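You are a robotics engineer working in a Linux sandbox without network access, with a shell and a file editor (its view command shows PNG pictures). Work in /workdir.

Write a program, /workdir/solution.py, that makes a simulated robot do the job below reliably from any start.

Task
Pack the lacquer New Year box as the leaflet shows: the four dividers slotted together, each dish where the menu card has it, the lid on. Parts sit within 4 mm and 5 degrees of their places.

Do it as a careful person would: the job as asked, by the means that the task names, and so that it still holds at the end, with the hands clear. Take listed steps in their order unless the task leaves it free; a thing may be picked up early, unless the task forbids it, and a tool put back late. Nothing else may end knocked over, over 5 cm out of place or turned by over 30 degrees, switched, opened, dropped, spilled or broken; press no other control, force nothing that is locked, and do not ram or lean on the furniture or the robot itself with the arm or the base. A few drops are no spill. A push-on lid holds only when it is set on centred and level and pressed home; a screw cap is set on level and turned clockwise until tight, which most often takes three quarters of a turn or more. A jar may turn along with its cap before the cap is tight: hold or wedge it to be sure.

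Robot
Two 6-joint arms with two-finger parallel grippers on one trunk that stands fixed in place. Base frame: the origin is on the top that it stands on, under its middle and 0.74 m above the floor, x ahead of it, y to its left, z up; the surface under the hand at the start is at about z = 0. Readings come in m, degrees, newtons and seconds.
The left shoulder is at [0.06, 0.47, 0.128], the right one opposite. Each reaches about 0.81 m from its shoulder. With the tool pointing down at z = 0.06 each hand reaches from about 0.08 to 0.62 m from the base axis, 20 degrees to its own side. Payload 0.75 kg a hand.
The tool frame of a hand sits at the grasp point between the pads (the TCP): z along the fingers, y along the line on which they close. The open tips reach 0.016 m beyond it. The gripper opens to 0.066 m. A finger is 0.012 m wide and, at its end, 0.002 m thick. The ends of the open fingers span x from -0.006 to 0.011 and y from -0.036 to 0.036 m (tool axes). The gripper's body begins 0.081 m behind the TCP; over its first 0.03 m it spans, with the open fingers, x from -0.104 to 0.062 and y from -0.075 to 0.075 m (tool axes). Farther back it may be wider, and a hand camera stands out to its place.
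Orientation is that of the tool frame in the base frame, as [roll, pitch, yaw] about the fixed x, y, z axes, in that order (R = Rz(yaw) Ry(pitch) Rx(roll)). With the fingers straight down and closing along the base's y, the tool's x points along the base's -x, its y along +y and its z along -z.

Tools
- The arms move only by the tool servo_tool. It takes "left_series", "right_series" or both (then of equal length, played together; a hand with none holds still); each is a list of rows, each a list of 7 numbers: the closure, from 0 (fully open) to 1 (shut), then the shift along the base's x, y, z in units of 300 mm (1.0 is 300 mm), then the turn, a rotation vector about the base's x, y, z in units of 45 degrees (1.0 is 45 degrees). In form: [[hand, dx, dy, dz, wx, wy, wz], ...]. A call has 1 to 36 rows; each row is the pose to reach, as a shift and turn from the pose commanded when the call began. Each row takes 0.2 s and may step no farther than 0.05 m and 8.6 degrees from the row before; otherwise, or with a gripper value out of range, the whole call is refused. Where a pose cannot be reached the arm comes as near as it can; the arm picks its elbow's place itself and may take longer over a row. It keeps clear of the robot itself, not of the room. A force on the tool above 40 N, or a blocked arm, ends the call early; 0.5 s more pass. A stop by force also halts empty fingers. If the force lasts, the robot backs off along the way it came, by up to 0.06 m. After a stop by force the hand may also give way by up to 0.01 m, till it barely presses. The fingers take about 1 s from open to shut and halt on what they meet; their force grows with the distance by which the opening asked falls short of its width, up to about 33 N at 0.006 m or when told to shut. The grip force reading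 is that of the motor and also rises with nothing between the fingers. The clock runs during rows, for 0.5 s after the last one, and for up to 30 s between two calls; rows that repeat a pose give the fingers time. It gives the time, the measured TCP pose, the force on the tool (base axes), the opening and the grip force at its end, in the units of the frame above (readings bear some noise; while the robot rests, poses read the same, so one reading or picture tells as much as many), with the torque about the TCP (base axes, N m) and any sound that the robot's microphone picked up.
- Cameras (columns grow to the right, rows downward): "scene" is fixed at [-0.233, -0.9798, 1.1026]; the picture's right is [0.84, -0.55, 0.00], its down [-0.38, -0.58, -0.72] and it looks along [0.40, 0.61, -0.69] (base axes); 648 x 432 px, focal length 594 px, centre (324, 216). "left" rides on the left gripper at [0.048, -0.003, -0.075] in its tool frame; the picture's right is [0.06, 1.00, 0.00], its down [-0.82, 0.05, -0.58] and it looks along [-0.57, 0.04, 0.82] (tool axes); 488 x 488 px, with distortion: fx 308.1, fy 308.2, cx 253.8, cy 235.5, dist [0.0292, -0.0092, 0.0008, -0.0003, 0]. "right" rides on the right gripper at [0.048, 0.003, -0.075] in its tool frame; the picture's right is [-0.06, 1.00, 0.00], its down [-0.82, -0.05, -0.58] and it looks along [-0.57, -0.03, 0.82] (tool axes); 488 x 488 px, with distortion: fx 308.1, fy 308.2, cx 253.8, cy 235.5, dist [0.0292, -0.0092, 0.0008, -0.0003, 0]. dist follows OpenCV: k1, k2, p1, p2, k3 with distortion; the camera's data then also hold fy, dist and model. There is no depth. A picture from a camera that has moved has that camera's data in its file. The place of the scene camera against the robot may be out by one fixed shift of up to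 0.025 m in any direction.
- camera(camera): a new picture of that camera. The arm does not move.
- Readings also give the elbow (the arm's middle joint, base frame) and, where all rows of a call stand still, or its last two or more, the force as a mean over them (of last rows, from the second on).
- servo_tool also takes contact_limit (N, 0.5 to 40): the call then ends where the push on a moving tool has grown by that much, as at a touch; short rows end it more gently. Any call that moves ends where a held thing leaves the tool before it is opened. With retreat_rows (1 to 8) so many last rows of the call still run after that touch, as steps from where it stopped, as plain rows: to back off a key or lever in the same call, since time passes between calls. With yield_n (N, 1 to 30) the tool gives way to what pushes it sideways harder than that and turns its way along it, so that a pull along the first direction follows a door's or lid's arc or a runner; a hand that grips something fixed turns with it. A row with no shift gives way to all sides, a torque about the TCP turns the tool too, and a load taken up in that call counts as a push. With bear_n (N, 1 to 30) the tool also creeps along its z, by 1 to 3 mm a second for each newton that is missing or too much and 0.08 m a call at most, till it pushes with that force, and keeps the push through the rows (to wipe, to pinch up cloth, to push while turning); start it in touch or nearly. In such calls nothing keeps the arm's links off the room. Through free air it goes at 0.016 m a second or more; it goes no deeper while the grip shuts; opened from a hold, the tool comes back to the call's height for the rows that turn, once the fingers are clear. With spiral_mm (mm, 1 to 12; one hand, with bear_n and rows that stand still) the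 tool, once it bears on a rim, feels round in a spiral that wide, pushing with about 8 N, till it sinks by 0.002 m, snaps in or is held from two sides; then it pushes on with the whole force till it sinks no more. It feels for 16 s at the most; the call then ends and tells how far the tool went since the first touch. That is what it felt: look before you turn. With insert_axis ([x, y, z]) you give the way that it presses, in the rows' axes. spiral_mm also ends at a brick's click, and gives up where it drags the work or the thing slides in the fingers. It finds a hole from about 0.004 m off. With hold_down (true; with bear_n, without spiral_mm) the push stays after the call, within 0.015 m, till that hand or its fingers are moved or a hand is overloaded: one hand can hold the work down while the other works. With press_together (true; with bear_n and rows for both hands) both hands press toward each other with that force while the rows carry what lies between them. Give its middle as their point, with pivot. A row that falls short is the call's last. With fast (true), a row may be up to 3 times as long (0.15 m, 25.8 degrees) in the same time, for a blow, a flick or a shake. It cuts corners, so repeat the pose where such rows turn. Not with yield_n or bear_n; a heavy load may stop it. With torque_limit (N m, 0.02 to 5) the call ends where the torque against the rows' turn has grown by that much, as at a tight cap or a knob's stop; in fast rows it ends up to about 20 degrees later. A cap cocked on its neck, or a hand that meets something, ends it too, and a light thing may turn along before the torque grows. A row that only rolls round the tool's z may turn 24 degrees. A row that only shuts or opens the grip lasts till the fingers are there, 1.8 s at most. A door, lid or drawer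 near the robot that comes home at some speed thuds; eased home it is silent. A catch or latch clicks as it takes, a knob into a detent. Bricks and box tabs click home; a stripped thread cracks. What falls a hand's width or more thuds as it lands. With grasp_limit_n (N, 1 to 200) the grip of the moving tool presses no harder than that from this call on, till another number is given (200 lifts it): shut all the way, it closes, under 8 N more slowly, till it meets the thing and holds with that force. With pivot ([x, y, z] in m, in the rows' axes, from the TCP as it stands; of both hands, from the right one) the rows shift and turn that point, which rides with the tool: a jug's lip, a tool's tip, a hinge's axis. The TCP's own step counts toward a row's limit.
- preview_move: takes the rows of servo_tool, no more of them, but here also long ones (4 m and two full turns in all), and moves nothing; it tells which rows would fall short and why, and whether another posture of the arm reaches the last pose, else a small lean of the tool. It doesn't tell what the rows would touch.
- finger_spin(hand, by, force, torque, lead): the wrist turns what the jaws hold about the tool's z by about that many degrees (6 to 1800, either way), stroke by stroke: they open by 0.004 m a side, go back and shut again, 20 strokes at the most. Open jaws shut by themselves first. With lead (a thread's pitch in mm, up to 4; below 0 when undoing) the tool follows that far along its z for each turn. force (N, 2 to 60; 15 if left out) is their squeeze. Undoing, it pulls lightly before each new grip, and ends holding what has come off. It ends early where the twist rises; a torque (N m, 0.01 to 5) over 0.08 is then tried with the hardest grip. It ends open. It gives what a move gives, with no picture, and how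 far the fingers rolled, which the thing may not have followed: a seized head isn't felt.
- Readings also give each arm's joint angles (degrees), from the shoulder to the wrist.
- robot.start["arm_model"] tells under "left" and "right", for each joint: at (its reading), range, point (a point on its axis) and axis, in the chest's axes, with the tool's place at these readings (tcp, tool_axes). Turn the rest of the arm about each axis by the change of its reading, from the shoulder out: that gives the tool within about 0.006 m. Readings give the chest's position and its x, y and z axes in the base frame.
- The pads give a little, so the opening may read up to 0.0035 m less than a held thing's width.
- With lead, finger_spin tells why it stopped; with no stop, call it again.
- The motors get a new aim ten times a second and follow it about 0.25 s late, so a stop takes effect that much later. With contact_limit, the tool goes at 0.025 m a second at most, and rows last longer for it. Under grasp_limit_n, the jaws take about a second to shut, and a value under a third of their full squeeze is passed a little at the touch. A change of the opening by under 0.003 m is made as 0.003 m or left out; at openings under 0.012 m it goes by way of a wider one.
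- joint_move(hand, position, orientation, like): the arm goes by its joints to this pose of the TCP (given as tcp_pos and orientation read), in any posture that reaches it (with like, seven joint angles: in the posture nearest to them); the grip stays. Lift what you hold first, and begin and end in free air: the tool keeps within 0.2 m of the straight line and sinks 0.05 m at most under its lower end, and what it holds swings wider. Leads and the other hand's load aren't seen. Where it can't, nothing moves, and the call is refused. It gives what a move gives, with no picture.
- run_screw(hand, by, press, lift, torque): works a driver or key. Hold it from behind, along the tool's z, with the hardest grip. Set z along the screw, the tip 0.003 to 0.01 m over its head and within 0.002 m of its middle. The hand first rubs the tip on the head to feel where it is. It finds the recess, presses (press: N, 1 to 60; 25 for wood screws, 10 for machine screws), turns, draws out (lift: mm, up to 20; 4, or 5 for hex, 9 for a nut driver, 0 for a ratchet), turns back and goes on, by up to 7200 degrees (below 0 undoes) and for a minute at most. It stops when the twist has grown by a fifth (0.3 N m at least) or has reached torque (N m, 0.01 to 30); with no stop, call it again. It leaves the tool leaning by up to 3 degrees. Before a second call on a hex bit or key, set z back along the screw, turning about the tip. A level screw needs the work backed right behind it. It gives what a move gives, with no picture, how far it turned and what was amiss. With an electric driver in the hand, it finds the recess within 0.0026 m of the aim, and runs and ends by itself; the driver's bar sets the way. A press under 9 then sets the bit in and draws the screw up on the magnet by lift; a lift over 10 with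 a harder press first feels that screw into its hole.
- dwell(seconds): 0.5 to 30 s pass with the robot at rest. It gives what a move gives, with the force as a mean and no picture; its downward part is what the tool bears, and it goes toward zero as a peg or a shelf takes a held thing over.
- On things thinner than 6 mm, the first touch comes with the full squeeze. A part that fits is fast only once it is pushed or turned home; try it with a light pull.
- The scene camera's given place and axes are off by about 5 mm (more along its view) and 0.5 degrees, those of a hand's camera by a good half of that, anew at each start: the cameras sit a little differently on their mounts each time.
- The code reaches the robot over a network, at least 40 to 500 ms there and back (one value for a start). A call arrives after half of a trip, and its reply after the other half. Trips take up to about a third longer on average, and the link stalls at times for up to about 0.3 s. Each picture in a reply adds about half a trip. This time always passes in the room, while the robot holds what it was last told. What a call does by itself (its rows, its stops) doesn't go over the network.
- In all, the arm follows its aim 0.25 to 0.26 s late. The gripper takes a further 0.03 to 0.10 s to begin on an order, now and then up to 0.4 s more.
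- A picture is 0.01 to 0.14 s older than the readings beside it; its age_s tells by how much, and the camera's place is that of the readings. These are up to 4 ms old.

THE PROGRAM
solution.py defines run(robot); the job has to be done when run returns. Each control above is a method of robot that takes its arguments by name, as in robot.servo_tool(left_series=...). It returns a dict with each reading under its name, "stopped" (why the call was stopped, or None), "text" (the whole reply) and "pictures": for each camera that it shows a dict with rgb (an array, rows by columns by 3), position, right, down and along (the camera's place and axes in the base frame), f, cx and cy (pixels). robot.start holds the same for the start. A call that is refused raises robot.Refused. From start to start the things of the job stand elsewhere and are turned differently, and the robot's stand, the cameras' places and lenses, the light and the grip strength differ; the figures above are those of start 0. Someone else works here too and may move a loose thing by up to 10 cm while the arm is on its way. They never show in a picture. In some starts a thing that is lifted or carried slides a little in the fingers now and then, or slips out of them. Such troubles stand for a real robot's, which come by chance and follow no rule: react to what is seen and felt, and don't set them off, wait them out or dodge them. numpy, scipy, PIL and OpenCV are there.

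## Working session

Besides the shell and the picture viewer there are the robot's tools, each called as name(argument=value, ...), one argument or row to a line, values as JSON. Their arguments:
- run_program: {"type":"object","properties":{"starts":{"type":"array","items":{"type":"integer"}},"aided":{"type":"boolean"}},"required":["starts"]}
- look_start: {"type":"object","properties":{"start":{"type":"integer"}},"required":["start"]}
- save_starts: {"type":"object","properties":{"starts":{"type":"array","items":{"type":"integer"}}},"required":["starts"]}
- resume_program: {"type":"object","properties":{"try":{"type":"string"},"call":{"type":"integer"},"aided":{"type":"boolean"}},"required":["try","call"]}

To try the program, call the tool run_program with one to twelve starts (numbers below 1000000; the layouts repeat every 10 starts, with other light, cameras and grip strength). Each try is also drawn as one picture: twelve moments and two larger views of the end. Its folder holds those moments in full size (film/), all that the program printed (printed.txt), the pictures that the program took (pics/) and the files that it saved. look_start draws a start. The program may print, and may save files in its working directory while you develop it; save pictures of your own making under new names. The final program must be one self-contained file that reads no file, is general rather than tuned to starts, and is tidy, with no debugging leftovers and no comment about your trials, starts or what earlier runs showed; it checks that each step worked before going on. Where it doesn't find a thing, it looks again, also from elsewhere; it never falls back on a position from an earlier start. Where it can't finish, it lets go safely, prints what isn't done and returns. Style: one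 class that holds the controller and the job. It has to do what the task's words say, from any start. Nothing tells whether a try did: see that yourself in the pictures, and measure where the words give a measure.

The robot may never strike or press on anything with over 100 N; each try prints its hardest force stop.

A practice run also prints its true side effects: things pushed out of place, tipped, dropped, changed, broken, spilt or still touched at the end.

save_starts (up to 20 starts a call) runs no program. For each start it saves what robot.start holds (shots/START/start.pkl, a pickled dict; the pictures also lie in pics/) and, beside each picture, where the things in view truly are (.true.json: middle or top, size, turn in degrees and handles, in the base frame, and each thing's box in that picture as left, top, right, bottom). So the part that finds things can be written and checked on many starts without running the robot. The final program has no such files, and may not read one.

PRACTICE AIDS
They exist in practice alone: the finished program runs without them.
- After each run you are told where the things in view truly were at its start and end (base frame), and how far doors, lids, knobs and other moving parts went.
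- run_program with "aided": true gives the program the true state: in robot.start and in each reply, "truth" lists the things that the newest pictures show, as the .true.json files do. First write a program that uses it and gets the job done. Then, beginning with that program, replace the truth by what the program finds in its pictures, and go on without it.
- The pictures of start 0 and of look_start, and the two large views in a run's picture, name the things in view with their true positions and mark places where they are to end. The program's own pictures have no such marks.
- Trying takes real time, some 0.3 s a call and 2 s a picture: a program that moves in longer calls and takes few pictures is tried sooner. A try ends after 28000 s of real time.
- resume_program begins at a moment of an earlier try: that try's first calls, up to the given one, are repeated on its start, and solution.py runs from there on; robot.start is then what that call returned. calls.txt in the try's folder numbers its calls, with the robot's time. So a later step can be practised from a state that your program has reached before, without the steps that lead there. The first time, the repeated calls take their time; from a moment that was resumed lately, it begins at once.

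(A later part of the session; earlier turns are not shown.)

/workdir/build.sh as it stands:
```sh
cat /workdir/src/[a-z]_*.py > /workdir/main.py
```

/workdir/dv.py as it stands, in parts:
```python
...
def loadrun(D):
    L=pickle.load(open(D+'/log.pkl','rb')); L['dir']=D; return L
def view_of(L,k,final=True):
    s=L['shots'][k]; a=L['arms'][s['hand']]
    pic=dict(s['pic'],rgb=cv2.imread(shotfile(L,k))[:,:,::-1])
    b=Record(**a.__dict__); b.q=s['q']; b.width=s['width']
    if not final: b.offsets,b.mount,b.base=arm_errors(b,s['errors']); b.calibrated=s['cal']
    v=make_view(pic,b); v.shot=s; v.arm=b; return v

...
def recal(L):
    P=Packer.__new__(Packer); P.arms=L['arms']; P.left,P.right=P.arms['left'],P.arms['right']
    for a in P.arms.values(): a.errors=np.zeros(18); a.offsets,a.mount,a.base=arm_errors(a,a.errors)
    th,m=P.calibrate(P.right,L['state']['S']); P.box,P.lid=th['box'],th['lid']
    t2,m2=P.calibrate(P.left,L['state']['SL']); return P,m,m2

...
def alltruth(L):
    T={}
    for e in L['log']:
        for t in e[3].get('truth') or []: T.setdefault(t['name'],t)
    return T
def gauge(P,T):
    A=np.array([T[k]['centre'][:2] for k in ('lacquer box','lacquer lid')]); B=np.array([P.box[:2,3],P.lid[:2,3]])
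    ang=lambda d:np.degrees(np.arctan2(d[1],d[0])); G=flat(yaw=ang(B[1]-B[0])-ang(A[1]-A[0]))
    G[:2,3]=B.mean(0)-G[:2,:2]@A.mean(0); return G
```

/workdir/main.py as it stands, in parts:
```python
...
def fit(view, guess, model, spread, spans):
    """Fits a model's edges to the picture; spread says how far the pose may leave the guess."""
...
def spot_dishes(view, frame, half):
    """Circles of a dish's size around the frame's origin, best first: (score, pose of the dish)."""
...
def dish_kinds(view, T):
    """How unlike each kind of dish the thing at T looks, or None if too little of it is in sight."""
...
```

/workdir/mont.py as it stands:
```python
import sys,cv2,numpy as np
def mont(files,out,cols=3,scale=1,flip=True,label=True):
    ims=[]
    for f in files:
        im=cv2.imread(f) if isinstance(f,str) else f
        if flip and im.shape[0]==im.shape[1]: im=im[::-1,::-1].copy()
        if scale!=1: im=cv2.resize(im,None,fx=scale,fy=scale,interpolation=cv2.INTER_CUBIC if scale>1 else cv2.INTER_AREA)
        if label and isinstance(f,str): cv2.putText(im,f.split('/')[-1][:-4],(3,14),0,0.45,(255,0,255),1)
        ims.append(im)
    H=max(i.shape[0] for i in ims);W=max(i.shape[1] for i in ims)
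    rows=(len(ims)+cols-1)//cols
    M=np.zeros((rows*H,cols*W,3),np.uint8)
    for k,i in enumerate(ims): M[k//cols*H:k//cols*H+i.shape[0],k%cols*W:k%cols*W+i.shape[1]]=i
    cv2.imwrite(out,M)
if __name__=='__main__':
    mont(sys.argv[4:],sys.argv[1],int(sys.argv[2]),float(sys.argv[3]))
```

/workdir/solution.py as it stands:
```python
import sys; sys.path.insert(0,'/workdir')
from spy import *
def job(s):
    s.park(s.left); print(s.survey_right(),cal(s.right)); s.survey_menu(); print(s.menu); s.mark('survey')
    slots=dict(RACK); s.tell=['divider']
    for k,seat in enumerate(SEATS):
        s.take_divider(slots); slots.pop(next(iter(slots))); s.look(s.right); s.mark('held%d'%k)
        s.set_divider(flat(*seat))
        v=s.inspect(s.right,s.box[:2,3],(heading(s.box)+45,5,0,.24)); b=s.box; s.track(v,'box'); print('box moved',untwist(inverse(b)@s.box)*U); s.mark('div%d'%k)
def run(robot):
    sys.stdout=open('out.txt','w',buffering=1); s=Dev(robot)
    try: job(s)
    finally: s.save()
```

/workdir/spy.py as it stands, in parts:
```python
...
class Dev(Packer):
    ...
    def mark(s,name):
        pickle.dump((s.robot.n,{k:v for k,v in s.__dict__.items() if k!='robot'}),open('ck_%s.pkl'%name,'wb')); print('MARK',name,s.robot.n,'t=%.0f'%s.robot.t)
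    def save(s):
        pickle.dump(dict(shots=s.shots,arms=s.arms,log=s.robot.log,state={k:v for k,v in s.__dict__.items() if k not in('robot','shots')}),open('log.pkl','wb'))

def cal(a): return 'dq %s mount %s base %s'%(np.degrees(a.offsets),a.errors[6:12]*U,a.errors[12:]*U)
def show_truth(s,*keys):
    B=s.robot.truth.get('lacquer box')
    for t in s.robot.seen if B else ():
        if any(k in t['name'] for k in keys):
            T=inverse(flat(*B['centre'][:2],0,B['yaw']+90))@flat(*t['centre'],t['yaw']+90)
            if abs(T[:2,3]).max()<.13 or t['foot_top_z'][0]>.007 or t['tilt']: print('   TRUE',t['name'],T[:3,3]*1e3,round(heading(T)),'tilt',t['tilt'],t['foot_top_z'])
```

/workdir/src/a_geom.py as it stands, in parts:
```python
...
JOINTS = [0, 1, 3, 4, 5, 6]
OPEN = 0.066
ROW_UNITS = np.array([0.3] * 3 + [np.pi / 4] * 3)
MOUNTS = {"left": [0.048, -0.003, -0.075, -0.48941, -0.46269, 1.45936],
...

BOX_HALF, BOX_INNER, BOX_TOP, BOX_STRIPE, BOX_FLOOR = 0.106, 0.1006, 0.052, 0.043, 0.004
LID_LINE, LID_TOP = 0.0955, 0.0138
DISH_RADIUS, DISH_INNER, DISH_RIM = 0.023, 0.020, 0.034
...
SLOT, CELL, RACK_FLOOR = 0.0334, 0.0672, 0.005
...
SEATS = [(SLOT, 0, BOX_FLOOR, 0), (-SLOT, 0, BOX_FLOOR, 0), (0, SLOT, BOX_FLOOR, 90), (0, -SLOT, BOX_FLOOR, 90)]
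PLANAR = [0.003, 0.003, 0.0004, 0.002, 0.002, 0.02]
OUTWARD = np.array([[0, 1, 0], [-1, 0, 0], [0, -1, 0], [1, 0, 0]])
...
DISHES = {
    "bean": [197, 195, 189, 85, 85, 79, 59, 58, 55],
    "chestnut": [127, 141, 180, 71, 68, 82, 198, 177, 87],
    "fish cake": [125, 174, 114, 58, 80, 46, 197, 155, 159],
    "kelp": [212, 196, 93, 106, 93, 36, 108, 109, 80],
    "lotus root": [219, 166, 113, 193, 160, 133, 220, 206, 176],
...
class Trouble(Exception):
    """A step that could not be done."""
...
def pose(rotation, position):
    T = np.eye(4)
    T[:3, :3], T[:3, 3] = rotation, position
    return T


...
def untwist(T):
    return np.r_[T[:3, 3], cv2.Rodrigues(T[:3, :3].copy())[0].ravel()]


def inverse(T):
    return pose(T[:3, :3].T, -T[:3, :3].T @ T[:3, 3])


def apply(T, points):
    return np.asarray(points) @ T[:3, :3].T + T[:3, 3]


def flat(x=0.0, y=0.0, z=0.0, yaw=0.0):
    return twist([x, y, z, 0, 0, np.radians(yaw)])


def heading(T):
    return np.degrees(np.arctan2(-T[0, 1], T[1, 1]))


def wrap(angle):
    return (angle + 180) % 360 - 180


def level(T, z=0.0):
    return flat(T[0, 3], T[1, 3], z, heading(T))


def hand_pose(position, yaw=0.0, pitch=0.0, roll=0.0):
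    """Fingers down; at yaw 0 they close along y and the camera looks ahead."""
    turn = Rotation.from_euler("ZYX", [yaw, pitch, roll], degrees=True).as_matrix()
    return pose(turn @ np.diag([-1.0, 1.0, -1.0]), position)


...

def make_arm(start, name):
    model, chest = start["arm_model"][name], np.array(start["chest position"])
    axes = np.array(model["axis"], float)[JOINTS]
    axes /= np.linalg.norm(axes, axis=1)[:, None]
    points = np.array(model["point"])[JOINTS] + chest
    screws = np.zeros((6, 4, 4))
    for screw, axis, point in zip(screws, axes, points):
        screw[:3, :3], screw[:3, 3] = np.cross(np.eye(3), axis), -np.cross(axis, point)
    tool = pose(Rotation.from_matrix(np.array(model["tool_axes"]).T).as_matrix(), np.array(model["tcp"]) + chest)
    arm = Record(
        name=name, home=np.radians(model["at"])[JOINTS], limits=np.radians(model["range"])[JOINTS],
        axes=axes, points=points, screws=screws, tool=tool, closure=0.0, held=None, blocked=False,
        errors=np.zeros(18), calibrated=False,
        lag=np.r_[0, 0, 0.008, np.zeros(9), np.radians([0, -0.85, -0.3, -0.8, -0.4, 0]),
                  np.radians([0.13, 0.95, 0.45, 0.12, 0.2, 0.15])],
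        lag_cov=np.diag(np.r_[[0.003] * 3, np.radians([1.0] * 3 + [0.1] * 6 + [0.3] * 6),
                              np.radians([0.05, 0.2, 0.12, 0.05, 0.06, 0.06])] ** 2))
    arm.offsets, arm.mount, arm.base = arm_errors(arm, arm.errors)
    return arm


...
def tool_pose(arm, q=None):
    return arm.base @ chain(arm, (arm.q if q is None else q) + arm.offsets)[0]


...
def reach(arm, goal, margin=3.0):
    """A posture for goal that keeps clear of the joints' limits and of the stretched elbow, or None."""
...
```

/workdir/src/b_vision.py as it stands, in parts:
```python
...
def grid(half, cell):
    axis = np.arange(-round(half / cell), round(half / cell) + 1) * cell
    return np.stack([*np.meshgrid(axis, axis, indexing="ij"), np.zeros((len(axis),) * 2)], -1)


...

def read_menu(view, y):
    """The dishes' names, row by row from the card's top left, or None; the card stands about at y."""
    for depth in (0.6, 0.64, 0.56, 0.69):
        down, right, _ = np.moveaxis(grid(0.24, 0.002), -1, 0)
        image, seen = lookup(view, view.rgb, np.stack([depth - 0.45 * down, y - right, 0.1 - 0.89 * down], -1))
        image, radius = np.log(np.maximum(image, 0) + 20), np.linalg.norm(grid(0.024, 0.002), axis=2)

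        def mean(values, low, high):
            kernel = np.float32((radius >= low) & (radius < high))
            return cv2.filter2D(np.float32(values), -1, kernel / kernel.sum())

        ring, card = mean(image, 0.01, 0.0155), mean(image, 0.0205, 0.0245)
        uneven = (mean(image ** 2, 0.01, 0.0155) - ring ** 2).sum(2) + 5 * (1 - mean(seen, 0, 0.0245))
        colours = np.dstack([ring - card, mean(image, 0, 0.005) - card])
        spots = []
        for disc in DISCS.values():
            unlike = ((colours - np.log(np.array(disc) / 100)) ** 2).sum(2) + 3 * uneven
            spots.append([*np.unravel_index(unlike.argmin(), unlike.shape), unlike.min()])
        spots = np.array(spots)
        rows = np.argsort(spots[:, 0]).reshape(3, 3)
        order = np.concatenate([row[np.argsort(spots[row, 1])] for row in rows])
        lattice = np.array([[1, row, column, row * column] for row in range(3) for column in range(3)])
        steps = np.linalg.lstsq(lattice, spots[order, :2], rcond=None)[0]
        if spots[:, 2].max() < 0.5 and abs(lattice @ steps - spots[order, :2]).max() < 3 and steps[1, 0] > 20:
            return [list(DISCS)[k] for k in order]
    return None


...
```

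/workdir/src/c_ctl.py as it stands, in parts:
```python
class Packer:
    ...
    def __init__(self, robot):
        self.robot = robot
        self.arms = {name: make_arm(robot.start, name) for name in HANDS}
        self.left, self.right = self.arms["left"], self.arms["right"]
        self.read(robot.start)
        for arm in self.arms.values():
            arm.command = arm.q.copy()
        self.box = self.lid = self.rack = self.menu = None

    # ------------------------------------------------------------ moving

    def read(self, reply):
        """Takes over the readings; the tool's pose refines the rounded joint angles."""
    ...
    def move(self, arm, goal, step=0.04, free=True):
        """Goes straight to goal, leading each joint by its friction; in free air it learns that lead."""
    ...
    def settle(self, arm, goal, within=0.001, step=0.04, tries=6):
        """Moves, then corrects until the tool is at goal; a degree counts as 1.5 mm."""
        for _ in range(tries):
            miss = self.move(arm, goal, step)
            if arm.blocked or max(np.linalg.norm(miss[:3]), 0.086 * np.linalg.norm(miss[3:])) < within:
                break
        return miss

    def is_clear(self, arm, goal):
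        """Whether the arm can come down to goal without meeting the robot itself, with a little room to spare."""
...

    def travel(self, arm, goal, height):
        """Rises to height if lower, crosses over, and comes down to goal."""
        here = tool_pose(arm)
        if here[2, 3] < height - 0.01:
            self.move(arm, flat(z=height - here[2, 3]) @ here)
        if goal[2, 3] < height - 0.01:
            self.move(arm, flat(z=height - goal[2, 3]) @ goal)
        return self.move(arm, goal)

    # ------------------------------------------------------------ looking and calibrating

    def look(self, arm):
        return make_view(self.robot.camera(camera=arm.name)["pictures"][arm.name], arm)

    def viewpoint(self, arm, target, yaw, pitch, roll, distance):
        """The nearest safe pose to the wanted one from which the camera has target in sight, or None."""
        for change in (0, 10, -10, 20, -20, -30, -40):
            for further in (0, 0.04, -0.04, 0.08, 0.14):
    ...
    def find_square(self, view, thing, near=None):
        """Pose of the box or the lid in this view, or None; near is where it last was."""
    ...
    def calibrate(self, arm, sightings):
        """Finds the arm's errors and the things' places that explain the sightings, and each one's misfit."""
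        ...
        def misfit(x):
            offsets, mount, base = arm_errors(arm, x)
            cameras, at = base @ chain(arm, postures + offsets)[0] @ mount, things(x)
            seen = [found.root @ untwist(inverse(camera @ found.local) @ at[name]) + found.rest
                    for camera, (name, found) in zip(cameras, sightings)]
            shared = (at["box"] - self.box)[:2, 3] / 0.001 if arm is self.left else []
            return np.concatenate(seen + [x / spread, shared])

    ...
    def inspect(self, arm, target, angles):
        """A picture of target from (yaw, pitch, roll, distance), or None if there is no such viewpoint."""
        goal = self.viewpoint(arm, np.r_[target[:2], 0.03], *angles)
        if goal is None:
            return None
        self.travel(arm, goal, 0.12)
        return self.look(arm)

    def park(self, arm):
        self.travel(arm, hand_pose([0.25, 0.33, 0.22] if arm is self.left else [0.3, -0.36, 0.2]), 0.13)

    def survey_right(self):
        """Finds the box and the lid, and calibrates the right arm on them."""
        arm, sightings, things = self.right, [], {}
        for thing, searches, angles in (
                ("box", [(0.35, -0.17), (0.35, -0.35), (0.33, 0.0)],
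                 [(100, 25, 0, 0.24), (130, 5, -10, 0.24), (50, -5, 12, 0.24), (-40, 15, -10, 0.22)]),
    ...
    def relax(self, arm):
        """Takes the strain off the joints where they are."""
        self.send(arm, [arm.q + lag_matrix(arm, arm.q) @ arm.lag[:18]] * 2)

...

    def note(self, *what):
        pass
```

View /workdir/v/a.png

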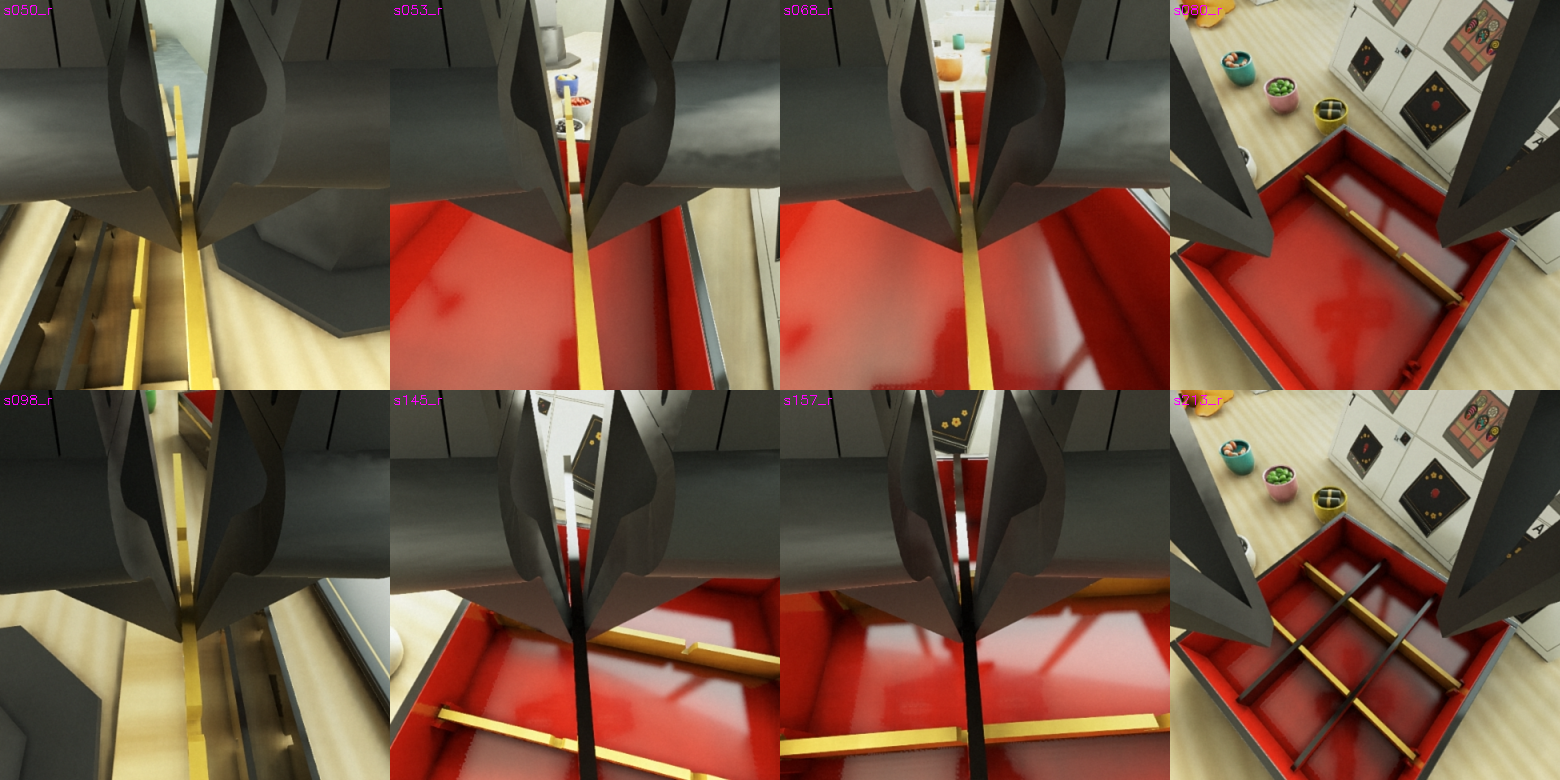

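```bash
cd /workdir; sed -i 's/0.052, 0.043, 0.004$/0.052, 0.043, 0.006/' src/a_geom.py; cat runs/009_start20/solution.py | head -60; cat > an21.py <<'E'
from dv import *
names=list(DISHES)
for r in (20,21,23,24,26,28):
    L=loadrun('runs/009_start%d'%r); P,m,m2=recal(L); T=alltruth(L); G=gauge(P,T)
    D={k[:-5]:apply(G,t['centre'])[:2] for k,t in T.items() if k.endswith(' dish')}
    print(r,len(L['shots']),''.join(s['hand'][0] for s in L['shots']),len(D))
    for k,s in enumerate(L['shots']):
        if k<len(L['shots'])-12: continue
        v=view_of(L,k); t0=time.time(); out=[]
        for score,g in spot_dishes(v,flat(.35,.1),.27):
            if score<.22: break
            f=fit(v,g,dish_edges,[.003,.003,.002,.01,.01,.001],(3,2,2)); kd=dish_kinds(v,f.pose)
            if kd is None: continue
            n,d=min(((n,np.linalg.norm(p-f.pose[:2,3])) for n,p in D.items()),key=lambda a:a[1])
            if d<.02: 
                i=names.index(n); out.append('%s:%.2f/%d/%.2f/%.1f/%+.1f/%.0fmm'%(n[:3],score,f.count,f.share,kd[i],np.delete(kd,i).min()-kd[i],d*1e3))
            elif kd.min()<6: out.append('[X %.2f/%d/%.2f/%.1f]'%(score,f.count,f.share,kd.min()))
        if r in(20,23): print(' ',k,s['hand'][0],'%.1fs'%(time.time()-t0),' '.join(out))
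        else: print(' ',k,s['hand'][0],len([o for o in out if o[0]!='[']),' '.join(o for o in out if o[0]=='[' or '/-' in o))
E
sh build.sh; python3 an21.py 2>&1 | cut -c1-420
```

```text
import sys; sys.path.insert(0,'/workdir')
from spy import *
def cal(a): return 'dq %s mount %s'%(np.degrees(a.offsets),untwist(a.mount@inverse(twist(MOUNTS[a.name])))*U)
def survey(s):
    L,R=s.left,s.right
    s.move(L,hand_pose([0.25,0.3,0.25]))
    S=[]; near={}
    for thing,first,views in (('box',(0.35,-0.17),[(0,10,0,.3),(100,25,0,.24),(50,-5,12,.24),(-40,15,-10,.22),(130,5,-10,.24)]),('lid',(0.45,-0.45),[(30,15,0,.3),(65,15,10,.22),(45,0,-12,.2),(0,25,0,.2),(-35,0,12,.22),(-65,10,-8,.22)])):
        for v in views:
            T=s.viewpoint(R,np.r_[near[thing][:2,3] if thing in near else first,0.03],*v)
            if T is None: print('no viewpoint',thing,v); continue
            e=s.move(R,T); f=s.find_square(s.look(R),thing,near.get(thing))
            if f is None: print('not found',thing,v); continue
            S.append((thing,f)); near,m=s.calibrate(R,S); R.calibrated=len(S)>=4
            print(thing,v,e*U,f.count,'%.2f'%f.share,m.round(1))
    print(cal(R)); s.box,s.lid=near['box'],near['lid']; s.S=S
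    for k in near: t=s.robot.truth.get('lacquer '+k); print(k,near[k][:2,3]*1e3,'%.1f'%heading(near[k]),t and (t['centre'],t['yaw']+90))
    s.move(R,hand_pose([0.37,s.lid[1,3],0.17],0,-25)); s.look(R)
    s.move(R,hand_pose([0.33,s.lid[1,3],0.15],0,-15)); s.look(R)
    s.move(R,s.viewpoint(R,np.array([0.23,-0.41,0.03]),90,20,0,.28)); v=s.look(R)
    sc,T=spot_dividers(v,(0.23,-0.41),0.2,range(-180,180,4),RACK); print('rack',sc,T[:2,3]*1e3,heading(T))
    sc,T=spot_dividers(v,T[:2,3],0.01,heading(T)+np.arange(-3,4),RACK); s.rack=T; print('rack',sc,T[:2,3]*1e3,heading(T),s.robot.truth.get('divider rack'))
    for at in (-.045,.045):
        D=T@flat(at,0,RACK_FLOOR); G=hand_pose([0,0,0],heading(D)+90,28); G[:3,3]=D[:3,3]+[0,0,.235]-G[:3,:3]@R.mount[:3,3]
        if reach(R,G) is None: print('unreachable rack view'); continue
        print('settle',s.settle(R,G)*U); s.look(R)
    s.move(R,s.viewpoint(R,np.array([0.25,0.0,0.03]),90,10,0,.25)); s.look(R)
    s.move(R,s.viewpoint(R,np.array([0.22,0.0,0.03]),70,10,0,.15)); s.look(R)
    s.move(R,hand_pose([0.3,-0.4,0.22],0))
    S=[]; near={'box':s.box}
    for v in [(-70,0,0,.3),(-100,10,10,.28),(-35,0,-10,.28),(-115,-10,-10,.28)]:
        T=s.viewpoint(L,np.r_[s.box[:2,3],0.03],*v)
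        if T is None: print('no viewpoint',v); continue
        e=s.move(L,T); f=s.find_square(s.look(L),'box',near['box'])
        if f is None: print('not found',v); continue
        S.append(('box',f)); near,m=s.calibrate(L,S); L.calibrated=len(S)>=3
        print('left',v,T[:3,3],e*U,f.count,'%.2f'%f.share,m.round(1))
    print(cal(L),near['box'][:2,3]*1e3); s.SL=S
    for c,v in [((.4,.12),(0,15,0,.3)),((.25,.15),(-50,20,0,.3)),((.25,.03),(-100,15,0,.28)),((.4,.1),(-60,20,10,.22)),((.25,.17),(-140,25,0,.22))]:
        T=s.viewpoint(L,np.r_[c,0.03],*v)
        if T is None: print('no viewpoint',v); continue
        s.move(L,T); s.look(L)
    s.move(L,hand_pose([0.25,0.3,0.25])); s.mark('survey')
def run(robot):
    sys.stdout=open('out.txt','w',buffering=1); s=Dev(robot)
    try: survey(s)
    finally: s.save()
20 26 rrrrrrrrrrrrrrrrrrllllllll 9
  14 r 0.1s 
  15 r 0.1s fis:0.82/52/0.69/0.8/+3.4/1mm
  16 r 0.2s fis:0.88/64/0.67/0.6/+3.0/0mm che:0.80/50/0.67/1.8/+2.3/2mm roe:0.77/49/0.62/0.7/+5.9/1mm lot:0.68/47/0.63/0.5/+5.0/3mm bea:0.55/32/0.63/0.4/+4.4/0mm [X 0.45/28/0.38/4.9] [X 0.42/27/0.36/4.4] [X 0.30/28/0.52/3.7] [X 0.27/14/0.19/2.8] [X 0.25/17/0.22/2.6] [X 0.23/11/0.14/3.0]
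  17 r 0.2s che:0.81/46/0.61/1.6/+2.7/2mm roe:0.80/53/0.65/0.8/+5.9/2mm pra:0.71/52/0.71/1.6/+1.7/1mm lot:0.67/49/0.65/0.8/+4.6/2mm [X 0.45/32/0.43/5.1] [X 0.39/30/0.40/3.3] [X 0.29/17/0.23/3.5] [X 0.29/24/0.28/3.6] [X 0.27/12/0.15/3.5] [X 0.23/11/0.15/3.8]
  18 l 0.1s fis:0.69/35/0.57/0.9/+3.2/2mm [X 0.35/21/0.28/2.5] [X 0.24/9/0.12/3.0] [X 0.23/17/0.22/1.8]
  19 l 0.1s [X 0.29/19/0.25/4.7] [X 0.23/17/0.23/3.6]
  20 l 0.1s [X 0.34/26/0.35/2.5] [X 0.30/19/0.25/2.6] [X 0.27/29/0.40/3.8] [X 0.26/14/0.18/3.1]
  21 l 0.1s lot:0.82/41/0.51/0.9/+4.7/4mm bea:0.80/71/0.88/0.9/+3.9/3mm pea:0.67/44/0.56/1.6/+2.4/5mm pra:0.63/30/0.54/2.8/+2.9/6mm [X 0.30/27/0.36/4.0] [X 0.29/23/0.31/3.3] [X 0.22/17/0.22/2.5]
  22 l 0.2s che:0.91/48/0.58/0.9/+4.6/5mm ome:0.86/44/0.54/1.2/+2.1/5mm bea:0.85/51/0.66/0.5/+4.0/4mm roe:0.75/44/0.59/1.4/+5.8/4mm kel:0.71/39/0.52/1.7/+2.5/4mm pea:0.54/39/0.75/1.3/+2.5/5mm [X 0.34/20/0.27/2.6] [X 0.31/25/0.33/3.8] [X 0.31/19/0.27/3.6] [X 0.31/26/0.35/2.9] [X 0.31/27/0.35/3.7] [X 0.27/14/0.29/3.7] [X 0.27/20/0.26/2.1] [X 0.26/19/0.25/3.4] [X 0.26/15/0.20/3.1] [X 0.25/18/0.24/2.8] [X 0.24/30/0.40/3.
  23 l 0.1s ome:0.86/55/0.70/1.1/+2.4/4mm fis:0.84/41/0.53/0.6/+3.4/4mm roe:0.84/54/0.56/0.7/+6.0/4mm kel:0.76/39/0.51/0.5/+4.7/3mm bea:0.71/43/0.65/0.4/+4.3/3mm
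  24 l 0.2s kel:0.78/60/0.74/1.3/+4.9/2mm pra:0.67/34/0.54/3.4/+2.8/5mm [X 0.32/17/0.23/3.6] [X 0.26/19/0.25/3.6] [X 0.25/18/0.24/4.0] [X 0.24/20/0.31/3.8] [X 0.24/23/0.30/3.6] [X 0.23/27/0.36/3.5] [X 0.23/21/0.36/3.7] [X 0.23/12/0.16/2.8]
  25 l 0.1s che:0.91/47/0.58/1.2/+4.9/6mm ome:0.84/51/0.65/1.6/+2.1/5mm roe:0.56/37/0.71/1.3/+5.9/5mm
21 26 rrrrrrrrrrrrrrrrrrllllllll 9
  14 r 0 
  15 r 0 
  16 r 6 [X 0.45/23/0.32/4.3] [X 0.44/35/0.47/4.8] [X 0.42/37/0.49/3.7] [X 0.38/33/0.44/3.8] [X 0.23/13/0.18/3.0] [X 0.23/11/0.14/2.7]
  17 r 5 [X 0.44/26/0.35/2.7] [X 0.42/19/0.25/5.6] [X 0.32/21/0.28/3.2] [X 0.28/12/0.15/3.3]
  18 l 0 [X 0.31/16/0.21/3.6] [X 0.23/26/0.35/2.5]
  19 l 0 [X 0.28/13/0.18/3.9] [X 0.26/18/0.23/3.8] [X 0.25/15/0.25/2.5]
  20 l 1 [X 0.35/25/0.32/2.7] [X 0.31/22/0.29/3.2] [X 0.31/22/0.29/4.0] [X 0.30/25/0.33/3.3] [X 0.28/17/0.22/3.1] [X 0.27/21/0.25/5.1] [X 0.25/14/0.19/3.6] [X 0.25/20/0.27/3.8] [X 0.24/14/0.19/3.9]
  21 l 3 [X 0.31/23/0.31/3.7] [X 0.31/20/0.27/4.1] [X 0.26/25/0.32/3.8] [X 0.23/22/0.29/3.1] [X 0.23/22/0.29/3.3] [X 0.23/20/0.27/3.8] [X 0.23/19/0.25/3.9]
  22 l 5 [X 0.30/22/0.29/3.5] [X 0.29/24/0.34/3.9] [X 0.28/26/0.42/2.9] [X 0.28/22/0.29/3.3] [X 0.27/16/0.21/3.1] [X 0.25/26/0.35/3.8] [X 0.24/20/0.27/3.5] [X 0.24/17/0.23/3.3] [X 0.22/20/0.27/3.6]
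  23 l 5 [X 0.29/16/0.20/5.6] [X 0.26/38/0.48/2.6]
  24 l 1 [X 0.30/21/0.28/3.5] [X 0.30/25/0.33/3.3] [X 0.26/19/0.25/3.6] [X 0.24/19/0.25/3.8]
  25 l 3 
23 26 rrrrrrrrrrrrrrrrrrllllllll 9
  14 r 0.1s 
  15 r 0.1s 
  16 r 0.2s che:0.80/44/0.59/2.0/+1.7/4mm ome:0.78/48/0.62/2.6/+2.1/2mm roe:0.72/46/0.61/1.4/+3.9/2mm lot:0.72/45/0.60/1.4/+3.8/2mm fis:0.64/45/0.71/1.1/+2.5/2mm [X 0.43/30/0.41/4.1] [X 0.31/23/0.43/4.3] [X 0.27/15/0.19/2.7] [X 0.24/0/0.00/2.9]
  17 r 0.2s fis:0.87/59/0.66/1.4/+2.6/1mm ome:0.79/51/0.66/2.4/+2.5/2mm lot:0.76/47/0.63/1.0/+4.4/3mm pra:0.73/51/0.68/2.3/+2.7/3mm roe:0.73/49/0.65/1.5/+3.7/2mm [X 0.38/18/0.24/4.2] [X 0.33/16/0.20/2.5] [X 0.29/20/0.27/3.4]
  18 l 0.1s [X 0.43/21/0.28/3.7] [X 0.27/9/0.12/4.0]
  19 l 0.1s [X 0.25/12/0.16/3.9] [X 0.24/21/0.28/3.1]
  20 l 0.1s [X 0.31/8/0.10/4.0] [X 0.28/15/0.19/3.9] [X 0.26/24/0.35/2.9] [X 0.25/14/0.26/3.8] [X 0.25/24/0.32/3.1]
  21 l 0.2s pea:0.88/60/0.71/0.6/+3.6/2mm bea:0.87/73/0.86/0.9/+4.0/2mm roe:0.84/68/0.71/0.7/+5.1/2mm pra:0.72/45/0.75/3.7/+2.6/2mm [X 0.34/24/0.32/4.1] [X 0.31/28/0.36/3.5] [X 0.28/30/0.39/3.8] [X 0.27/26/0.34/3.5] [X 0.25/17/0.23/3.9] [X 0.24/25/0.32/3.9] [X 0.24/12/0.15/2.3]
  22 l 0.2s che:0.89/57/0.67/1.6/+2.7/1mm bea:0.85/46/0.60/0.7/+3.9/1mm ome:0.84/52/0.61/2.1/+2.3/1mm lot:0.83/57/0.59/0.9/+4.3/2mm pea:0.80/50/0.65/0.5/+3.4/2mm roe:0.77/45/0.56/0.6/+5.4/1mm kel:0.74/44/0.59/0.8/+4.5/3mm [X 0.36/25/0.33/2.7] [X 0.32/21/0.28/4.4] [X 0.30/31/0.41/2.7] [X 0.30/20/0.27/3.7] [X 0.29/19/0.40/2.8] [X 0.26/24/0.32/3.9] [X 0.25/16/0.21/3.9] [X 0.24/26/0.35/4.1] [X 0.22/18/0.24/3.8] [X 0.22/1
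  23 l 0.2s ome:0.88/52/0.54/2.3/+2.5/0mm bea:0.88/55/0.68/0.6/+4.1/1mm fis:0.84/49/0.59/0.8/+3.2/1mm kel:0.74/45/0.58/0.9/+4.4/1mm roe:0.58/34/0.61/0.7/+5.4/2mm pea:0.41/34/0.59/4.3/-0.9/13mm
  24 l 0.2s pea:0.86/79/0.95/0.8/+3.3/2mm roe:0.81/58/0.60/0.9/+5.1/2mm kel:0.79/60/0.76/2.4/+5.1/2mm [X 0.31/24/0.45/4.1] [X 0.30/21/0.28/3.5] [X 0.29/13/0.16/2.3] [X 0.27/17/0.23/3.6] [X 0.27/23/0.31/3.9] [X 0.24/19/0.25/3.5]
  25 l 0.1s che:0.88/46/0.55/1.3/+3.4/3mm lot:0.87/56/0.58/1.4/+3.9/2mm roe:0.78/44/0.56/0.5/+5.8/3mm fis:0.77/52/0.68/1.1/+2.9/4mm
24 27 rrrrrrrrrrrrrrrrrrlllllllll 9
  15 r 0 
  16 r 4 [X 0.38/19/0.24/3.5] [X 0.22/14/0.19/2.6]
  17 r 3 [X 0.28/21/0.28/4.7] [X 0.26/19/0.28/3.6] [X 0.22/7/0.09/3.7]
  18 l 0 [X 0.35/22/0.29/5.0] [X 0.34/23/0.30/4.2] [X 0.30/23/0.30/3.7]
  19 l 0 
  20 l 0 [X 0.34/25/0.33/4.4] [X 0.31/11/0.14/4.0] [X 0.27/20/0.26/3.9] [X 0.26/21/0.28/3.3] [X 0.22/21/0.28/2.3]
  21 l 0 [X 0.29/22/0.29/4.0] [X 0.26/18/0.24/3.5]
  22 l 4 [X 0.31/25/0.32/3.8] [X 0.29/26/0.34/4.0] [X 0.22/29/0.39/3.8]
  23 l 6 [X 0.39/28/0.37/3.7] [X 0.33/31/0.41/3.7] [X 0.32/17/0.25/4.1] [X 0.28/19/0.25/3.3] [X 0.23/14/0.24/3.6] [X 0.22/17/0.23/2.2] [X 0.22/18/0.37/3.8]
  24 l 4 [X 0.23/26/0.34/2.3]
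  25 l 3 [X 0.33/30/0.40/3.9] [X 0.31/31/0.40/4.3] [X 0.30/28/0.37/3.2] [X 0.28/19/0.25/3.9] [X 0.26/24/0.32/3.0] [X 0.25/23/0.31/3.9]
  26 l 4 
26 26 rrrrrrrrrrrrrrrrrrllllllll 9
  14 r 0 
  15 r 0 
  16 r 4 [X 0.43/34/0.45/4.5] [X 0.41/25/0.34/3.7] [X 0.34/30/0.40/3.7] [X 0.33/23/0.29/2.7]
  17 r 6 [X 0.49/27/0.36/5.0] [X 0.44/39/0.52/3.6] [X 0.33/21/0.39/3.0] [X 0.30/17/0.22/2.2] [X 0.27/22/0.29/4.0]
  18 l 0 [X 0.40/25/0.33/4.0] [X 0.24/18/0.23/4.8] [X 0.23/22/0.29/1.7] [X 0.22/16/0.34/2.9]
  19 l 0 
  20 l 1 [X 0.32/27/0.36/3.8] [X 0.30/21/0.27/2.5] [X 0.29/22/0.29/2.3] [X 0.28/27/0.37/2.9] [X 0.25/21/0.28/4.2] [X 0.23/13/0.17/3.8]
  21 l 3 [X 0.29/21/0.27/3.4] [X 0.28/26/0.33/2.4] [X 0.28/28/0.36/4.0] [X 0.27/29/0.38/3.4] [X 0.27/17/0.23/3.5] [X 0.23/14/0.19/3.7] [X 0.23/16/0.20/2.1] [X 0.23/25/0.33/3.5]
  22 l 6 [X 0.30/23/0.31/5.7] [X 0.30/25/0.33/3.1] [X 0.30/25/0.33/3.6] [X 0.30/26/0.35/2.8] [X 0.29/18/0.24/3.8] [X 0.26/24/0.32/3.6] [X 0.26/25/0.33/4.2] [X 0.25/15/0.27/4.0] [X 0.25/24/0.32/4.1]
  23 l 4 
  24 l 2 [X 0.32/19/0.31/4.4] [X 0.30/27/0.36/3.4] [X 0.29/25/0.33/3.7] [X 0.27/24/0.32/4.3] [X 0.26/25/0.36/3.3] [X 0.22/20/0.27/3.1]
  25 l 2 
28 26 rrrrrrrrrrrrrrrrrrllllllll 9
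  14 r 0 
  15 r 0 
  16 r 5 [X 0.44/33/0.45/5.6] [X 0.41/28/0.37/5.8] [X 0.37/21/0.29/4.4] [X 0.31/30/0.41/4.5] [X 0.26/24/0.33/3.8] [X 0.23/12/0.16/3.0] [X 0.22/17/0.23/3.3]
  17 r 3 [X 0.44/23/0.31/3.7] [X 0.37/27/0.36/4.2]
  18 l 0 [X 0.23/26/0.34/3.5]
  19 l 0 [X 0.36/27/0.35/3.8] [X 0.28/13/0.17/3.8] [X 0.24/18/0.23/3.7]
  20 l 0 [X 0.27/20/0.27/3.6] [X 0.23/15/0.19/2.8]
  21 l 3 
  22 l 7 [X 0.38/19/0.25/3.4] [X 0.30/28/0.37/3.4] [X 0.30/31/0.41/3.8] [X 0.29/24/0.32/3.4] [X 0.25/28/0.37/3.6]
  23 l 5 [X 0.28/33/0.44/3.6]
  24 l 3 [X 0.32/21/0.28/3.3] [X 0.28/24/0.32/3.0] [X 0.27/23/0.31/3.8] [X 0.22/21/0.28/3.7]
  25 l 2 [X 0.33/20/0.27/3.8]
```

```bash
cd /workdir; python3 - <<'E'
p='src/a_geom.py'; s=open(p).read()
s=s.replace("LID_LINE, LID_TOP = 0.0955, 0.0138","LID_LINE, LID_TOP, KNOB_TOP = 0.0955, 0.0138, 0.036")
s=s.replace("PLANAR = [","CELLS = [(row * CELL, column * CELL, BOX_FLOOR) for row in (1, 0, -1) for column in (1, 0, -1)]\nPLANAR = [")
s=s.replace('''def make_arm(start, name):''','''def apart(A, B):
    return np.linalg.norm(A[:2, 3] - B[:2, 3])


def pinch(point, yaw, pitch, depth):
    """The hand's pose with the middle of the pads at point and the tips that much deeper."""
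    return hand_pose(point, yaw, pitch) @ flat(-0.004, 0, depth - TIP)


def hand_outline(width):
    """Points on the fingers' outer edges, on the camera and under the gripper's body."""
    fingers = [[x, side * (width / 2 + 0.002 + 0.42 * h), TIP - h] for h in np.arange(0, 0.08, 0.003)
               for x in (-0.36 * h, 0.0045, 0.0095 + 0.2 * h) for side in (1, -1)]
    body = [[x, y, -0.081] for x in np.linspace(-0.104, 0.062, 12) for y in np.linspace(-0.075, 0.075, 7)]
    return np.array(fingers + body + [[x, y, -0.1 + 0.58 * x] for x in (0.05, 0.07) for y in (-0.025, 0, 0.025)])


def make_arm(start, name):''')
s=s.replace("OPEN = 0.066\n","OPEN, TIP = 0.066, 0.016\n")
open(p,'w').write(s)
p='src/b_vision.py'; s=open(p).read()
s=s.replace('''def read_menu(view, y):''','''def dishes_in(view, frame, half, least=0.5, spread=(0.003, 0.003, 0.002, 0.01, 0.01, 0.001)):
    """Fits of the dishes in sight around the frame's origin, each with how unlike the kinds it looks."""
    dishes = []
    for score, guess in spot_dishes(view, frame, half):
        if score > least:
            found = fit(view, guess, dish_edges, spread, (5, 3, 2, 2))
            found.kinds, found.score = dish_kinds(view, found.pose), score
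            if found.share > 0.4 and found.kinds is not None and found.kinds.min() < 5:
                dishes.append(found)
    return dishes


def read_menu(view, y):''')
open(p,'w').write(s)
p='src/c_ctl.py'; s=open(p).read()
s=s.replace("        self.box = self.lid = self.rack = self.menu = None\n","        self.box = self.lid = self.rack = self.menu = None\n        self.dishes = {}\n")
s=s.replace('''            shared = (at["box"] - self.box)[:2, 3] / 0.001 if arm is self.left else []
            return np.concatenate(seen + [x / spread, shared])''','''            return np.concatenate(seen + [x / spread])''')
i=s.index('    def travel('); j=s.index('    # ------------------------------------------------------------ looking')
s=s[:i]+'''    def above(self, arm, T, height):
        """T raised to height, and drawn in toward the shoulder as far as the reach asks."""
        inward = arm.points[0, :2] - T[:2, 3]
        for back in np.arange(0, 0.1, 0.01):
            raised = flat(*back * inward / np.linalg.norm(inward), height - T[2, 3]) @ T
            if reach(arm, raised) is not None:
                break
        return raised

    def travel(self, arm, goal, height=0.12):
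        """Rises to height if lower, crosses over, and comes down to goal."""
        here = tool_pose(arm)
        if here[2, 3] < height - 0.01:
            self.move(arm, self.above(arm, here, height))
        if goal[2, 3] < height - 0.01:
            self.move(arm, self.above(arm, goal, height))
        return self.move(arm, goal)

'''+s[j:]
s=s.replace('''    def park(self, arm):
        self.travel(arm, hand_pose([0.25, 0.33, 0.22] if arm is self.left else [0.3, -0.36, 0.2]), 0.13)
''','''    def park(self, arm):
        goal = hand_pose([0.25, 0.35, 0.22] if arm is self.left else [0.3, -0.38, 0.2])
        if apart(tool_pose(arm), goal) > 0.02:
            self.travel(arm, goal)

    def make_way(self, arm):
        self.park(self.left if arm is self.right else self.right)
''')
s=s.replace('''    def note(self, *what):''','''    # ------------------------------------------------------------ the dishes

    def survey_dishes(self):
        """Finds the dishes on the table with the left hand's camera; the first time, it calibrates that arm."""
        arm, sightings, first = self.left, [], not self.left.calibrated
        self.make_way(arm)
        for angles in ((-70, 0, 0, 0.3), (-100, 10, 10, 0.28), (-35, 0, -10, 0.28)) if first else ():
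            view = self.inspect(arm, self.box[:2, 3], angles)
            found = view and self.find_square(view, "box", self.box)
            if found:
                sightings.append(("box", found))
                self.calibrate(arm, sightings)
        arm.calibrated = True
        wanted, places, looks = [name for name in DISHES if name not in self.packed], {}, {}
        for count, (target, angles) in enumerate((
                ((0.25, 0.03), (-100, 15, 0, 0.28)), ((0.25, 0.15), (-50, 20, 0, 0.3)), ((0.4, 0.15), (0, 15, 0, 0.3)),
                ((0.44, 0.05), (-45, 5, 8, 0.25)), ((0.25, 0.17), (-130, 25, 0, 0.24)), ((0.42, 0.24), (-20, 10, 0, 0.3)),
                ((0.2, -0.1), (-80, 0, 0, 0.3)), ((0.2, 0.25), (-70, 25, 0, 0.25)), ((0.5, 0.1), (-70, 0, 0, 0.3)))):
            view = self.inspect(arm, target, angles)
            for found in dishes_in(view, flat(0.35, 0.1), 0.3) if view else ():
                if abs(apply(inverse(self.box), found.pose[:3, 3])[:2]).max() > BOX_HALF:
                    key = next((key for key, T in places.items() if apart(T, found.pose) < 0.025), str(len(places)))
                    places[key] = level(found.pose)
                    looks.setdefault(key, []).append(found.kinds)
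                    sightings.append((key, found))
            if first and places:
                things, misfits = self.calibrate(arm, sightings)
                places = {key: things[key] for key in places}
                self.note("left", misfits.round(1))
            if count >= 4 * first and places:
                unlike = np.array([np.median(kinds, 0) for kinds in looks.values()])
                unlike = unlike[:, [list(DISHES).index(name) for name in wanted]]
                self.dishes = {wanted[kind]: list(places.values())[place] for place, kind
                               in zip(*linear_sum_assignment(np.minimum(unlike, 6))) if unlike[place, kind] < 4.5}
                if len(self.dishes) == len(wanted):
                    return

    def room(self, goal, width, without):
        """The least distance from the hand at goal to the box's walls, the leaflet and the other dishes."""
        points = apply(goal, hand_outline(width))
        size = abs(apply(inverse(self.box), points)[:, :2]).max(1)
        inside = abs(apply(inverse(self.box), goal[:3, 3])[:2]).max() < BOX_HALF
        gaps = [(BOX_INNER - size if inside else size - BOX_HALF, points[:, 2] - BOX_TOP)]
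        others = {**self.dishes, **{name: self.box @ cell for name, cell in self.packed.items()}}
        for T in (T for name, T in others.items() if name != without):
            gaps.append((np.linalg.norm(points[:, :2] - T[:2, 3], axis=1) - DISH_RADIUS,
                         points[:, 2] - T[2, 3] - DISH_RIM - 0.004))
        leaflet = max(0.5, goal[0, 3] + 0.05) + 0.5 * points[:, 2] - points[:, 0]
        return min(leaflet.min(), np.max(gaps, axis=1).min())

    def dish_grip(self, arm, name, place, lean, width):
        """The grip with that lean on a dish at place that has the most room, and that room; or None."""
        outward = np.degrees(np.arctan2(*(place[:2, 3] - arm.points[0, :2])[::-1]))
        grips = []
        for yaw in heading(self.box) + np.arange(0, 360, 15):
            grip = pinch(place[:3, 3] + [0, 0, DISH_RIM - 0.006], yaw, lean, 0.006)
            room = self.room(grip, width, name)
            grips.append((min(room, 0.008) - 1e-5 * abs(wrap(yaw - outward)), room, grip))
        for _, room, grip in sorted(grips, key=lambda grip: -grip[0]):
            if room > 0 and reach(arm, flat(z=0.04) @ grip) is not None and self.is_clear(arm, grip):
                return Record(pose=grip, room=room, yaw=heading(grip), lean=lean)
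        return None

    def dish_plan(self, arm, name, source, target, leans):
        """Grips with one lean, so that the dish stays level, for taking it at source and setting it at target."""
        best = None
        for lean in leans:
            take = self.dish_grip(arm, name, source, lean, 0.055 if source[2, 3] > 0.003 else 0.062)
            put = take and self.dish_grip(arm, name, target, lean, 0.052)
            if put and (best is None or min(take.room, put.room) > best.room):
                best = Record(arm=arm, take=take, put=put, room=min(take.room, put.room))
                if best.room > 0.004:
                    break
        return best

    def free_spots(self, name):
        """Places on the table that both arms reach, the best first."""
        spots = []
        for x, y, _ in (grid(0.14, 0.01) + [0.3, 0, 0]).reshape(-1, 3):
            room = min([apart(flat(x, y), T) - 0.065 for other, T in self.dishes.items() if other != name]
                       + [abs(apply(inverse(self.box), [x, y, 0])[:2]).max() - BOX_HALF - 0.045, 0.025])
            far = max(np.linalg.norm(arm.points[0, :2] - [x, y]) for arm in self.arms.values())
            if room > 0 and far < 0.64:
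                spots.append((min(room, 0.015) * 4 + room - max(far, 0.55) - 0.05 * abs(x - 0.25), x, y))
        chosen = []
        for _, x, y in sorted(spots, reverse=True):
            if all(apart(flat(x, y), T) > 0.04 for T in chosen):
                chosen.append(flat(x, y))
        return chosen[:4]

    def see_dish(self, arm, name, guess, half, **options):
        """Looks for this dish near guess; gives its fit, or None."""
        kind = list(DISHES).index(name)
        dishes = dishes_in(self.look(arm), guess, half, 0.3, **options)
        for f in dishes:
            self.note("see", name, f.score, f.share, f.kinds[kind], f.kinds.min(), untwist(inverse(guess) @ f.pose) * 1e3)
        dishes = [found for found in dishes if found.kinds[kind] < min(found.kinds.min() + 1, 5)]
        return max(dishes, key=lambda found: found.score, default=None)

    def take_dish(self, name, plan):
        """Grips and lifts a dish. False if it was not where it was expected or is not in the hand."""
        arm, place = plan.arm, self.dishes[name]
        width = 0.055 if place[2, 3] > 0.003 else 0.062

        def grip():
            return pinch(self.dishes[name][:3, 3] + [0, 0, DISH_RIM - 0.006], plan.take.yaw, plan.take.lean, 0.006)

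        self.fingers(arm, width)
        self.travel(arm, grip() @ flat(z=-0.055))
        found = self.see_dish(arm, name, place, 0.035)
        if found is None:
            del self.dishes[name]
            return False
        self.dishes[name] = level(found.pose, place[2, 3])
        if apart(found.pose, place) > 0.012:
            return False
        self.settle(arm, grip() @ flat(z=-0.022), 0.0015)
        self.note("at dish", self.settle(arm, grip(), 0.001, 0.015, 3) * 1e3)
        self.see_dish(arm, name, self.dishes[name], 0.012)
        arm.held = inverse(tool_pose(arm)) @ self.dishes[name]
        self.note("width", self.fingers(arm, 0, 20))
        self.move(arm, self.above(arm, grip(), 0.08), 0.02)
        return True

    def check_dish(self, arm, name):
        """Measures how the held dish sits in the fingers; False if it is gone."""
        found = self.see_dish(arm, name, tool_pose(arm) @ arm.held, 0.012, spread=(0.003, 0.003, 0.003, 0.05, 0.05, 0.001))
        if found:
            arm.held = inverse(tool_pose(arm)) @ found.pose
        return arm.width > 0.035

    def set_dish(self, name, plan, target):
        arm = plan.arm

        def goal(height):
            T = hand_pose([0, 0, 0], plan.put.yaw, plan.put.lean)
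            return flat(*target[:3, 3] + [0, 0, height] - (T @ arm.held)[:3, 3]) @ T

        self.travel(arm, goal(0.05))
        self.check_dish(arm, name)
        self.settle(arm, goal(0.03), 0.0015, 0.02)
        self.note("over", self.settle(arm, goal(0.004), 0.0008, 0.015, 4) * 1e3)
        self.note("down", self.move(arm, goal(-0.003), 0.004, free=False) * 1e3)
        self.relax(arm)
        self.fingers(arm, 0.052)
        arm.held = None
        self.move(arm, tool_pose(arm) @ flat(z=-0.02), 0.01)
        self.move(arm, tool_pose(arm) @ flat(z=-0.035))
        found = self.see_dish(arm, name, target, 0.03)
        self.dishes[name] = level(found.pose, target[2, 3]) if found else target

    def pack_dish(self, name, cell):
        """Brings a dish to its cell, by way of a spot between the arms if the right one cannot take it there."""
        for _ in range(8):
            if name not in self.dishes:
                self.survey_dishes()
                continue
            source, target = self.dishes[name], self.box @ cell
            if apart(source, target) < 0.0025:
                del self.dishes[name]
                self.packed[name] = cell
                return
            plan = None
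            if np.linalg.norm(source[:2, 3] - self.right.points[0, :2]) < 0.63:
                self.make_way(self.right)
                plan = self.dish_plan(self.right, name, source, target, (0, -15, 15, -25))
            for arm in (self.left, self.right):
                for spot in self.free_spots(name):
                    if plan is None:
                        self.make_way(arm)
                        plan, target = self.dish_plan(arm, name, source, spot, (0, -15, -25, -35)), spot
            if plan is None:
                break
            self.note("plan", name, plan.arm.name, source[:2, 3], target[:2, 3], plan.take.lean,
                      *[(round(g.yaw), round(g.room * 1e3, 1)) for g in (plan.take, plan.put)])
            if self.take_dish(name, plan) and self.check_dish(plan.arm, name):
                self.set_dish(name, plan, target)
        raise Trouble("the %s dish is not in its cell" % name)

    def note(self, *what):''')
s=s.replace("        self.dishes = {}\n","        self.dishes, self.packed = {}, {}\n")
open(p,'w').write(s)
E
sh build.sh
cat > solution.py <<'E'
import sys; sys.path.insert(0,'/workdir')
from spy import *
def job(s):
    s.dishes,s.packed={},{}; s.tell=None
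    s.survey_dishes(); print(cal(s.left)); s.mark('dishes')
    for k,T in s.dishes.items(): print(k,T[:2,3]*1e3,s.robot.truth[k+' dish']['centre'])
    for k in (2,1,0,5,4,3,8,7,6):
        s.pack_dish(s.menu[k],flat(*CELLS[k])); show_truth(s,s.menu[k]); s.mark('dish%d'%k)
def run(robot):
    sys.stdout=open('out.txt','w',buffering=1); s=Dev(robot,'/workdir/runs/013_start22/ck_div3.pkl')
    try: job(s)
    finally: s.save()
E
```

```text
(no output)
```

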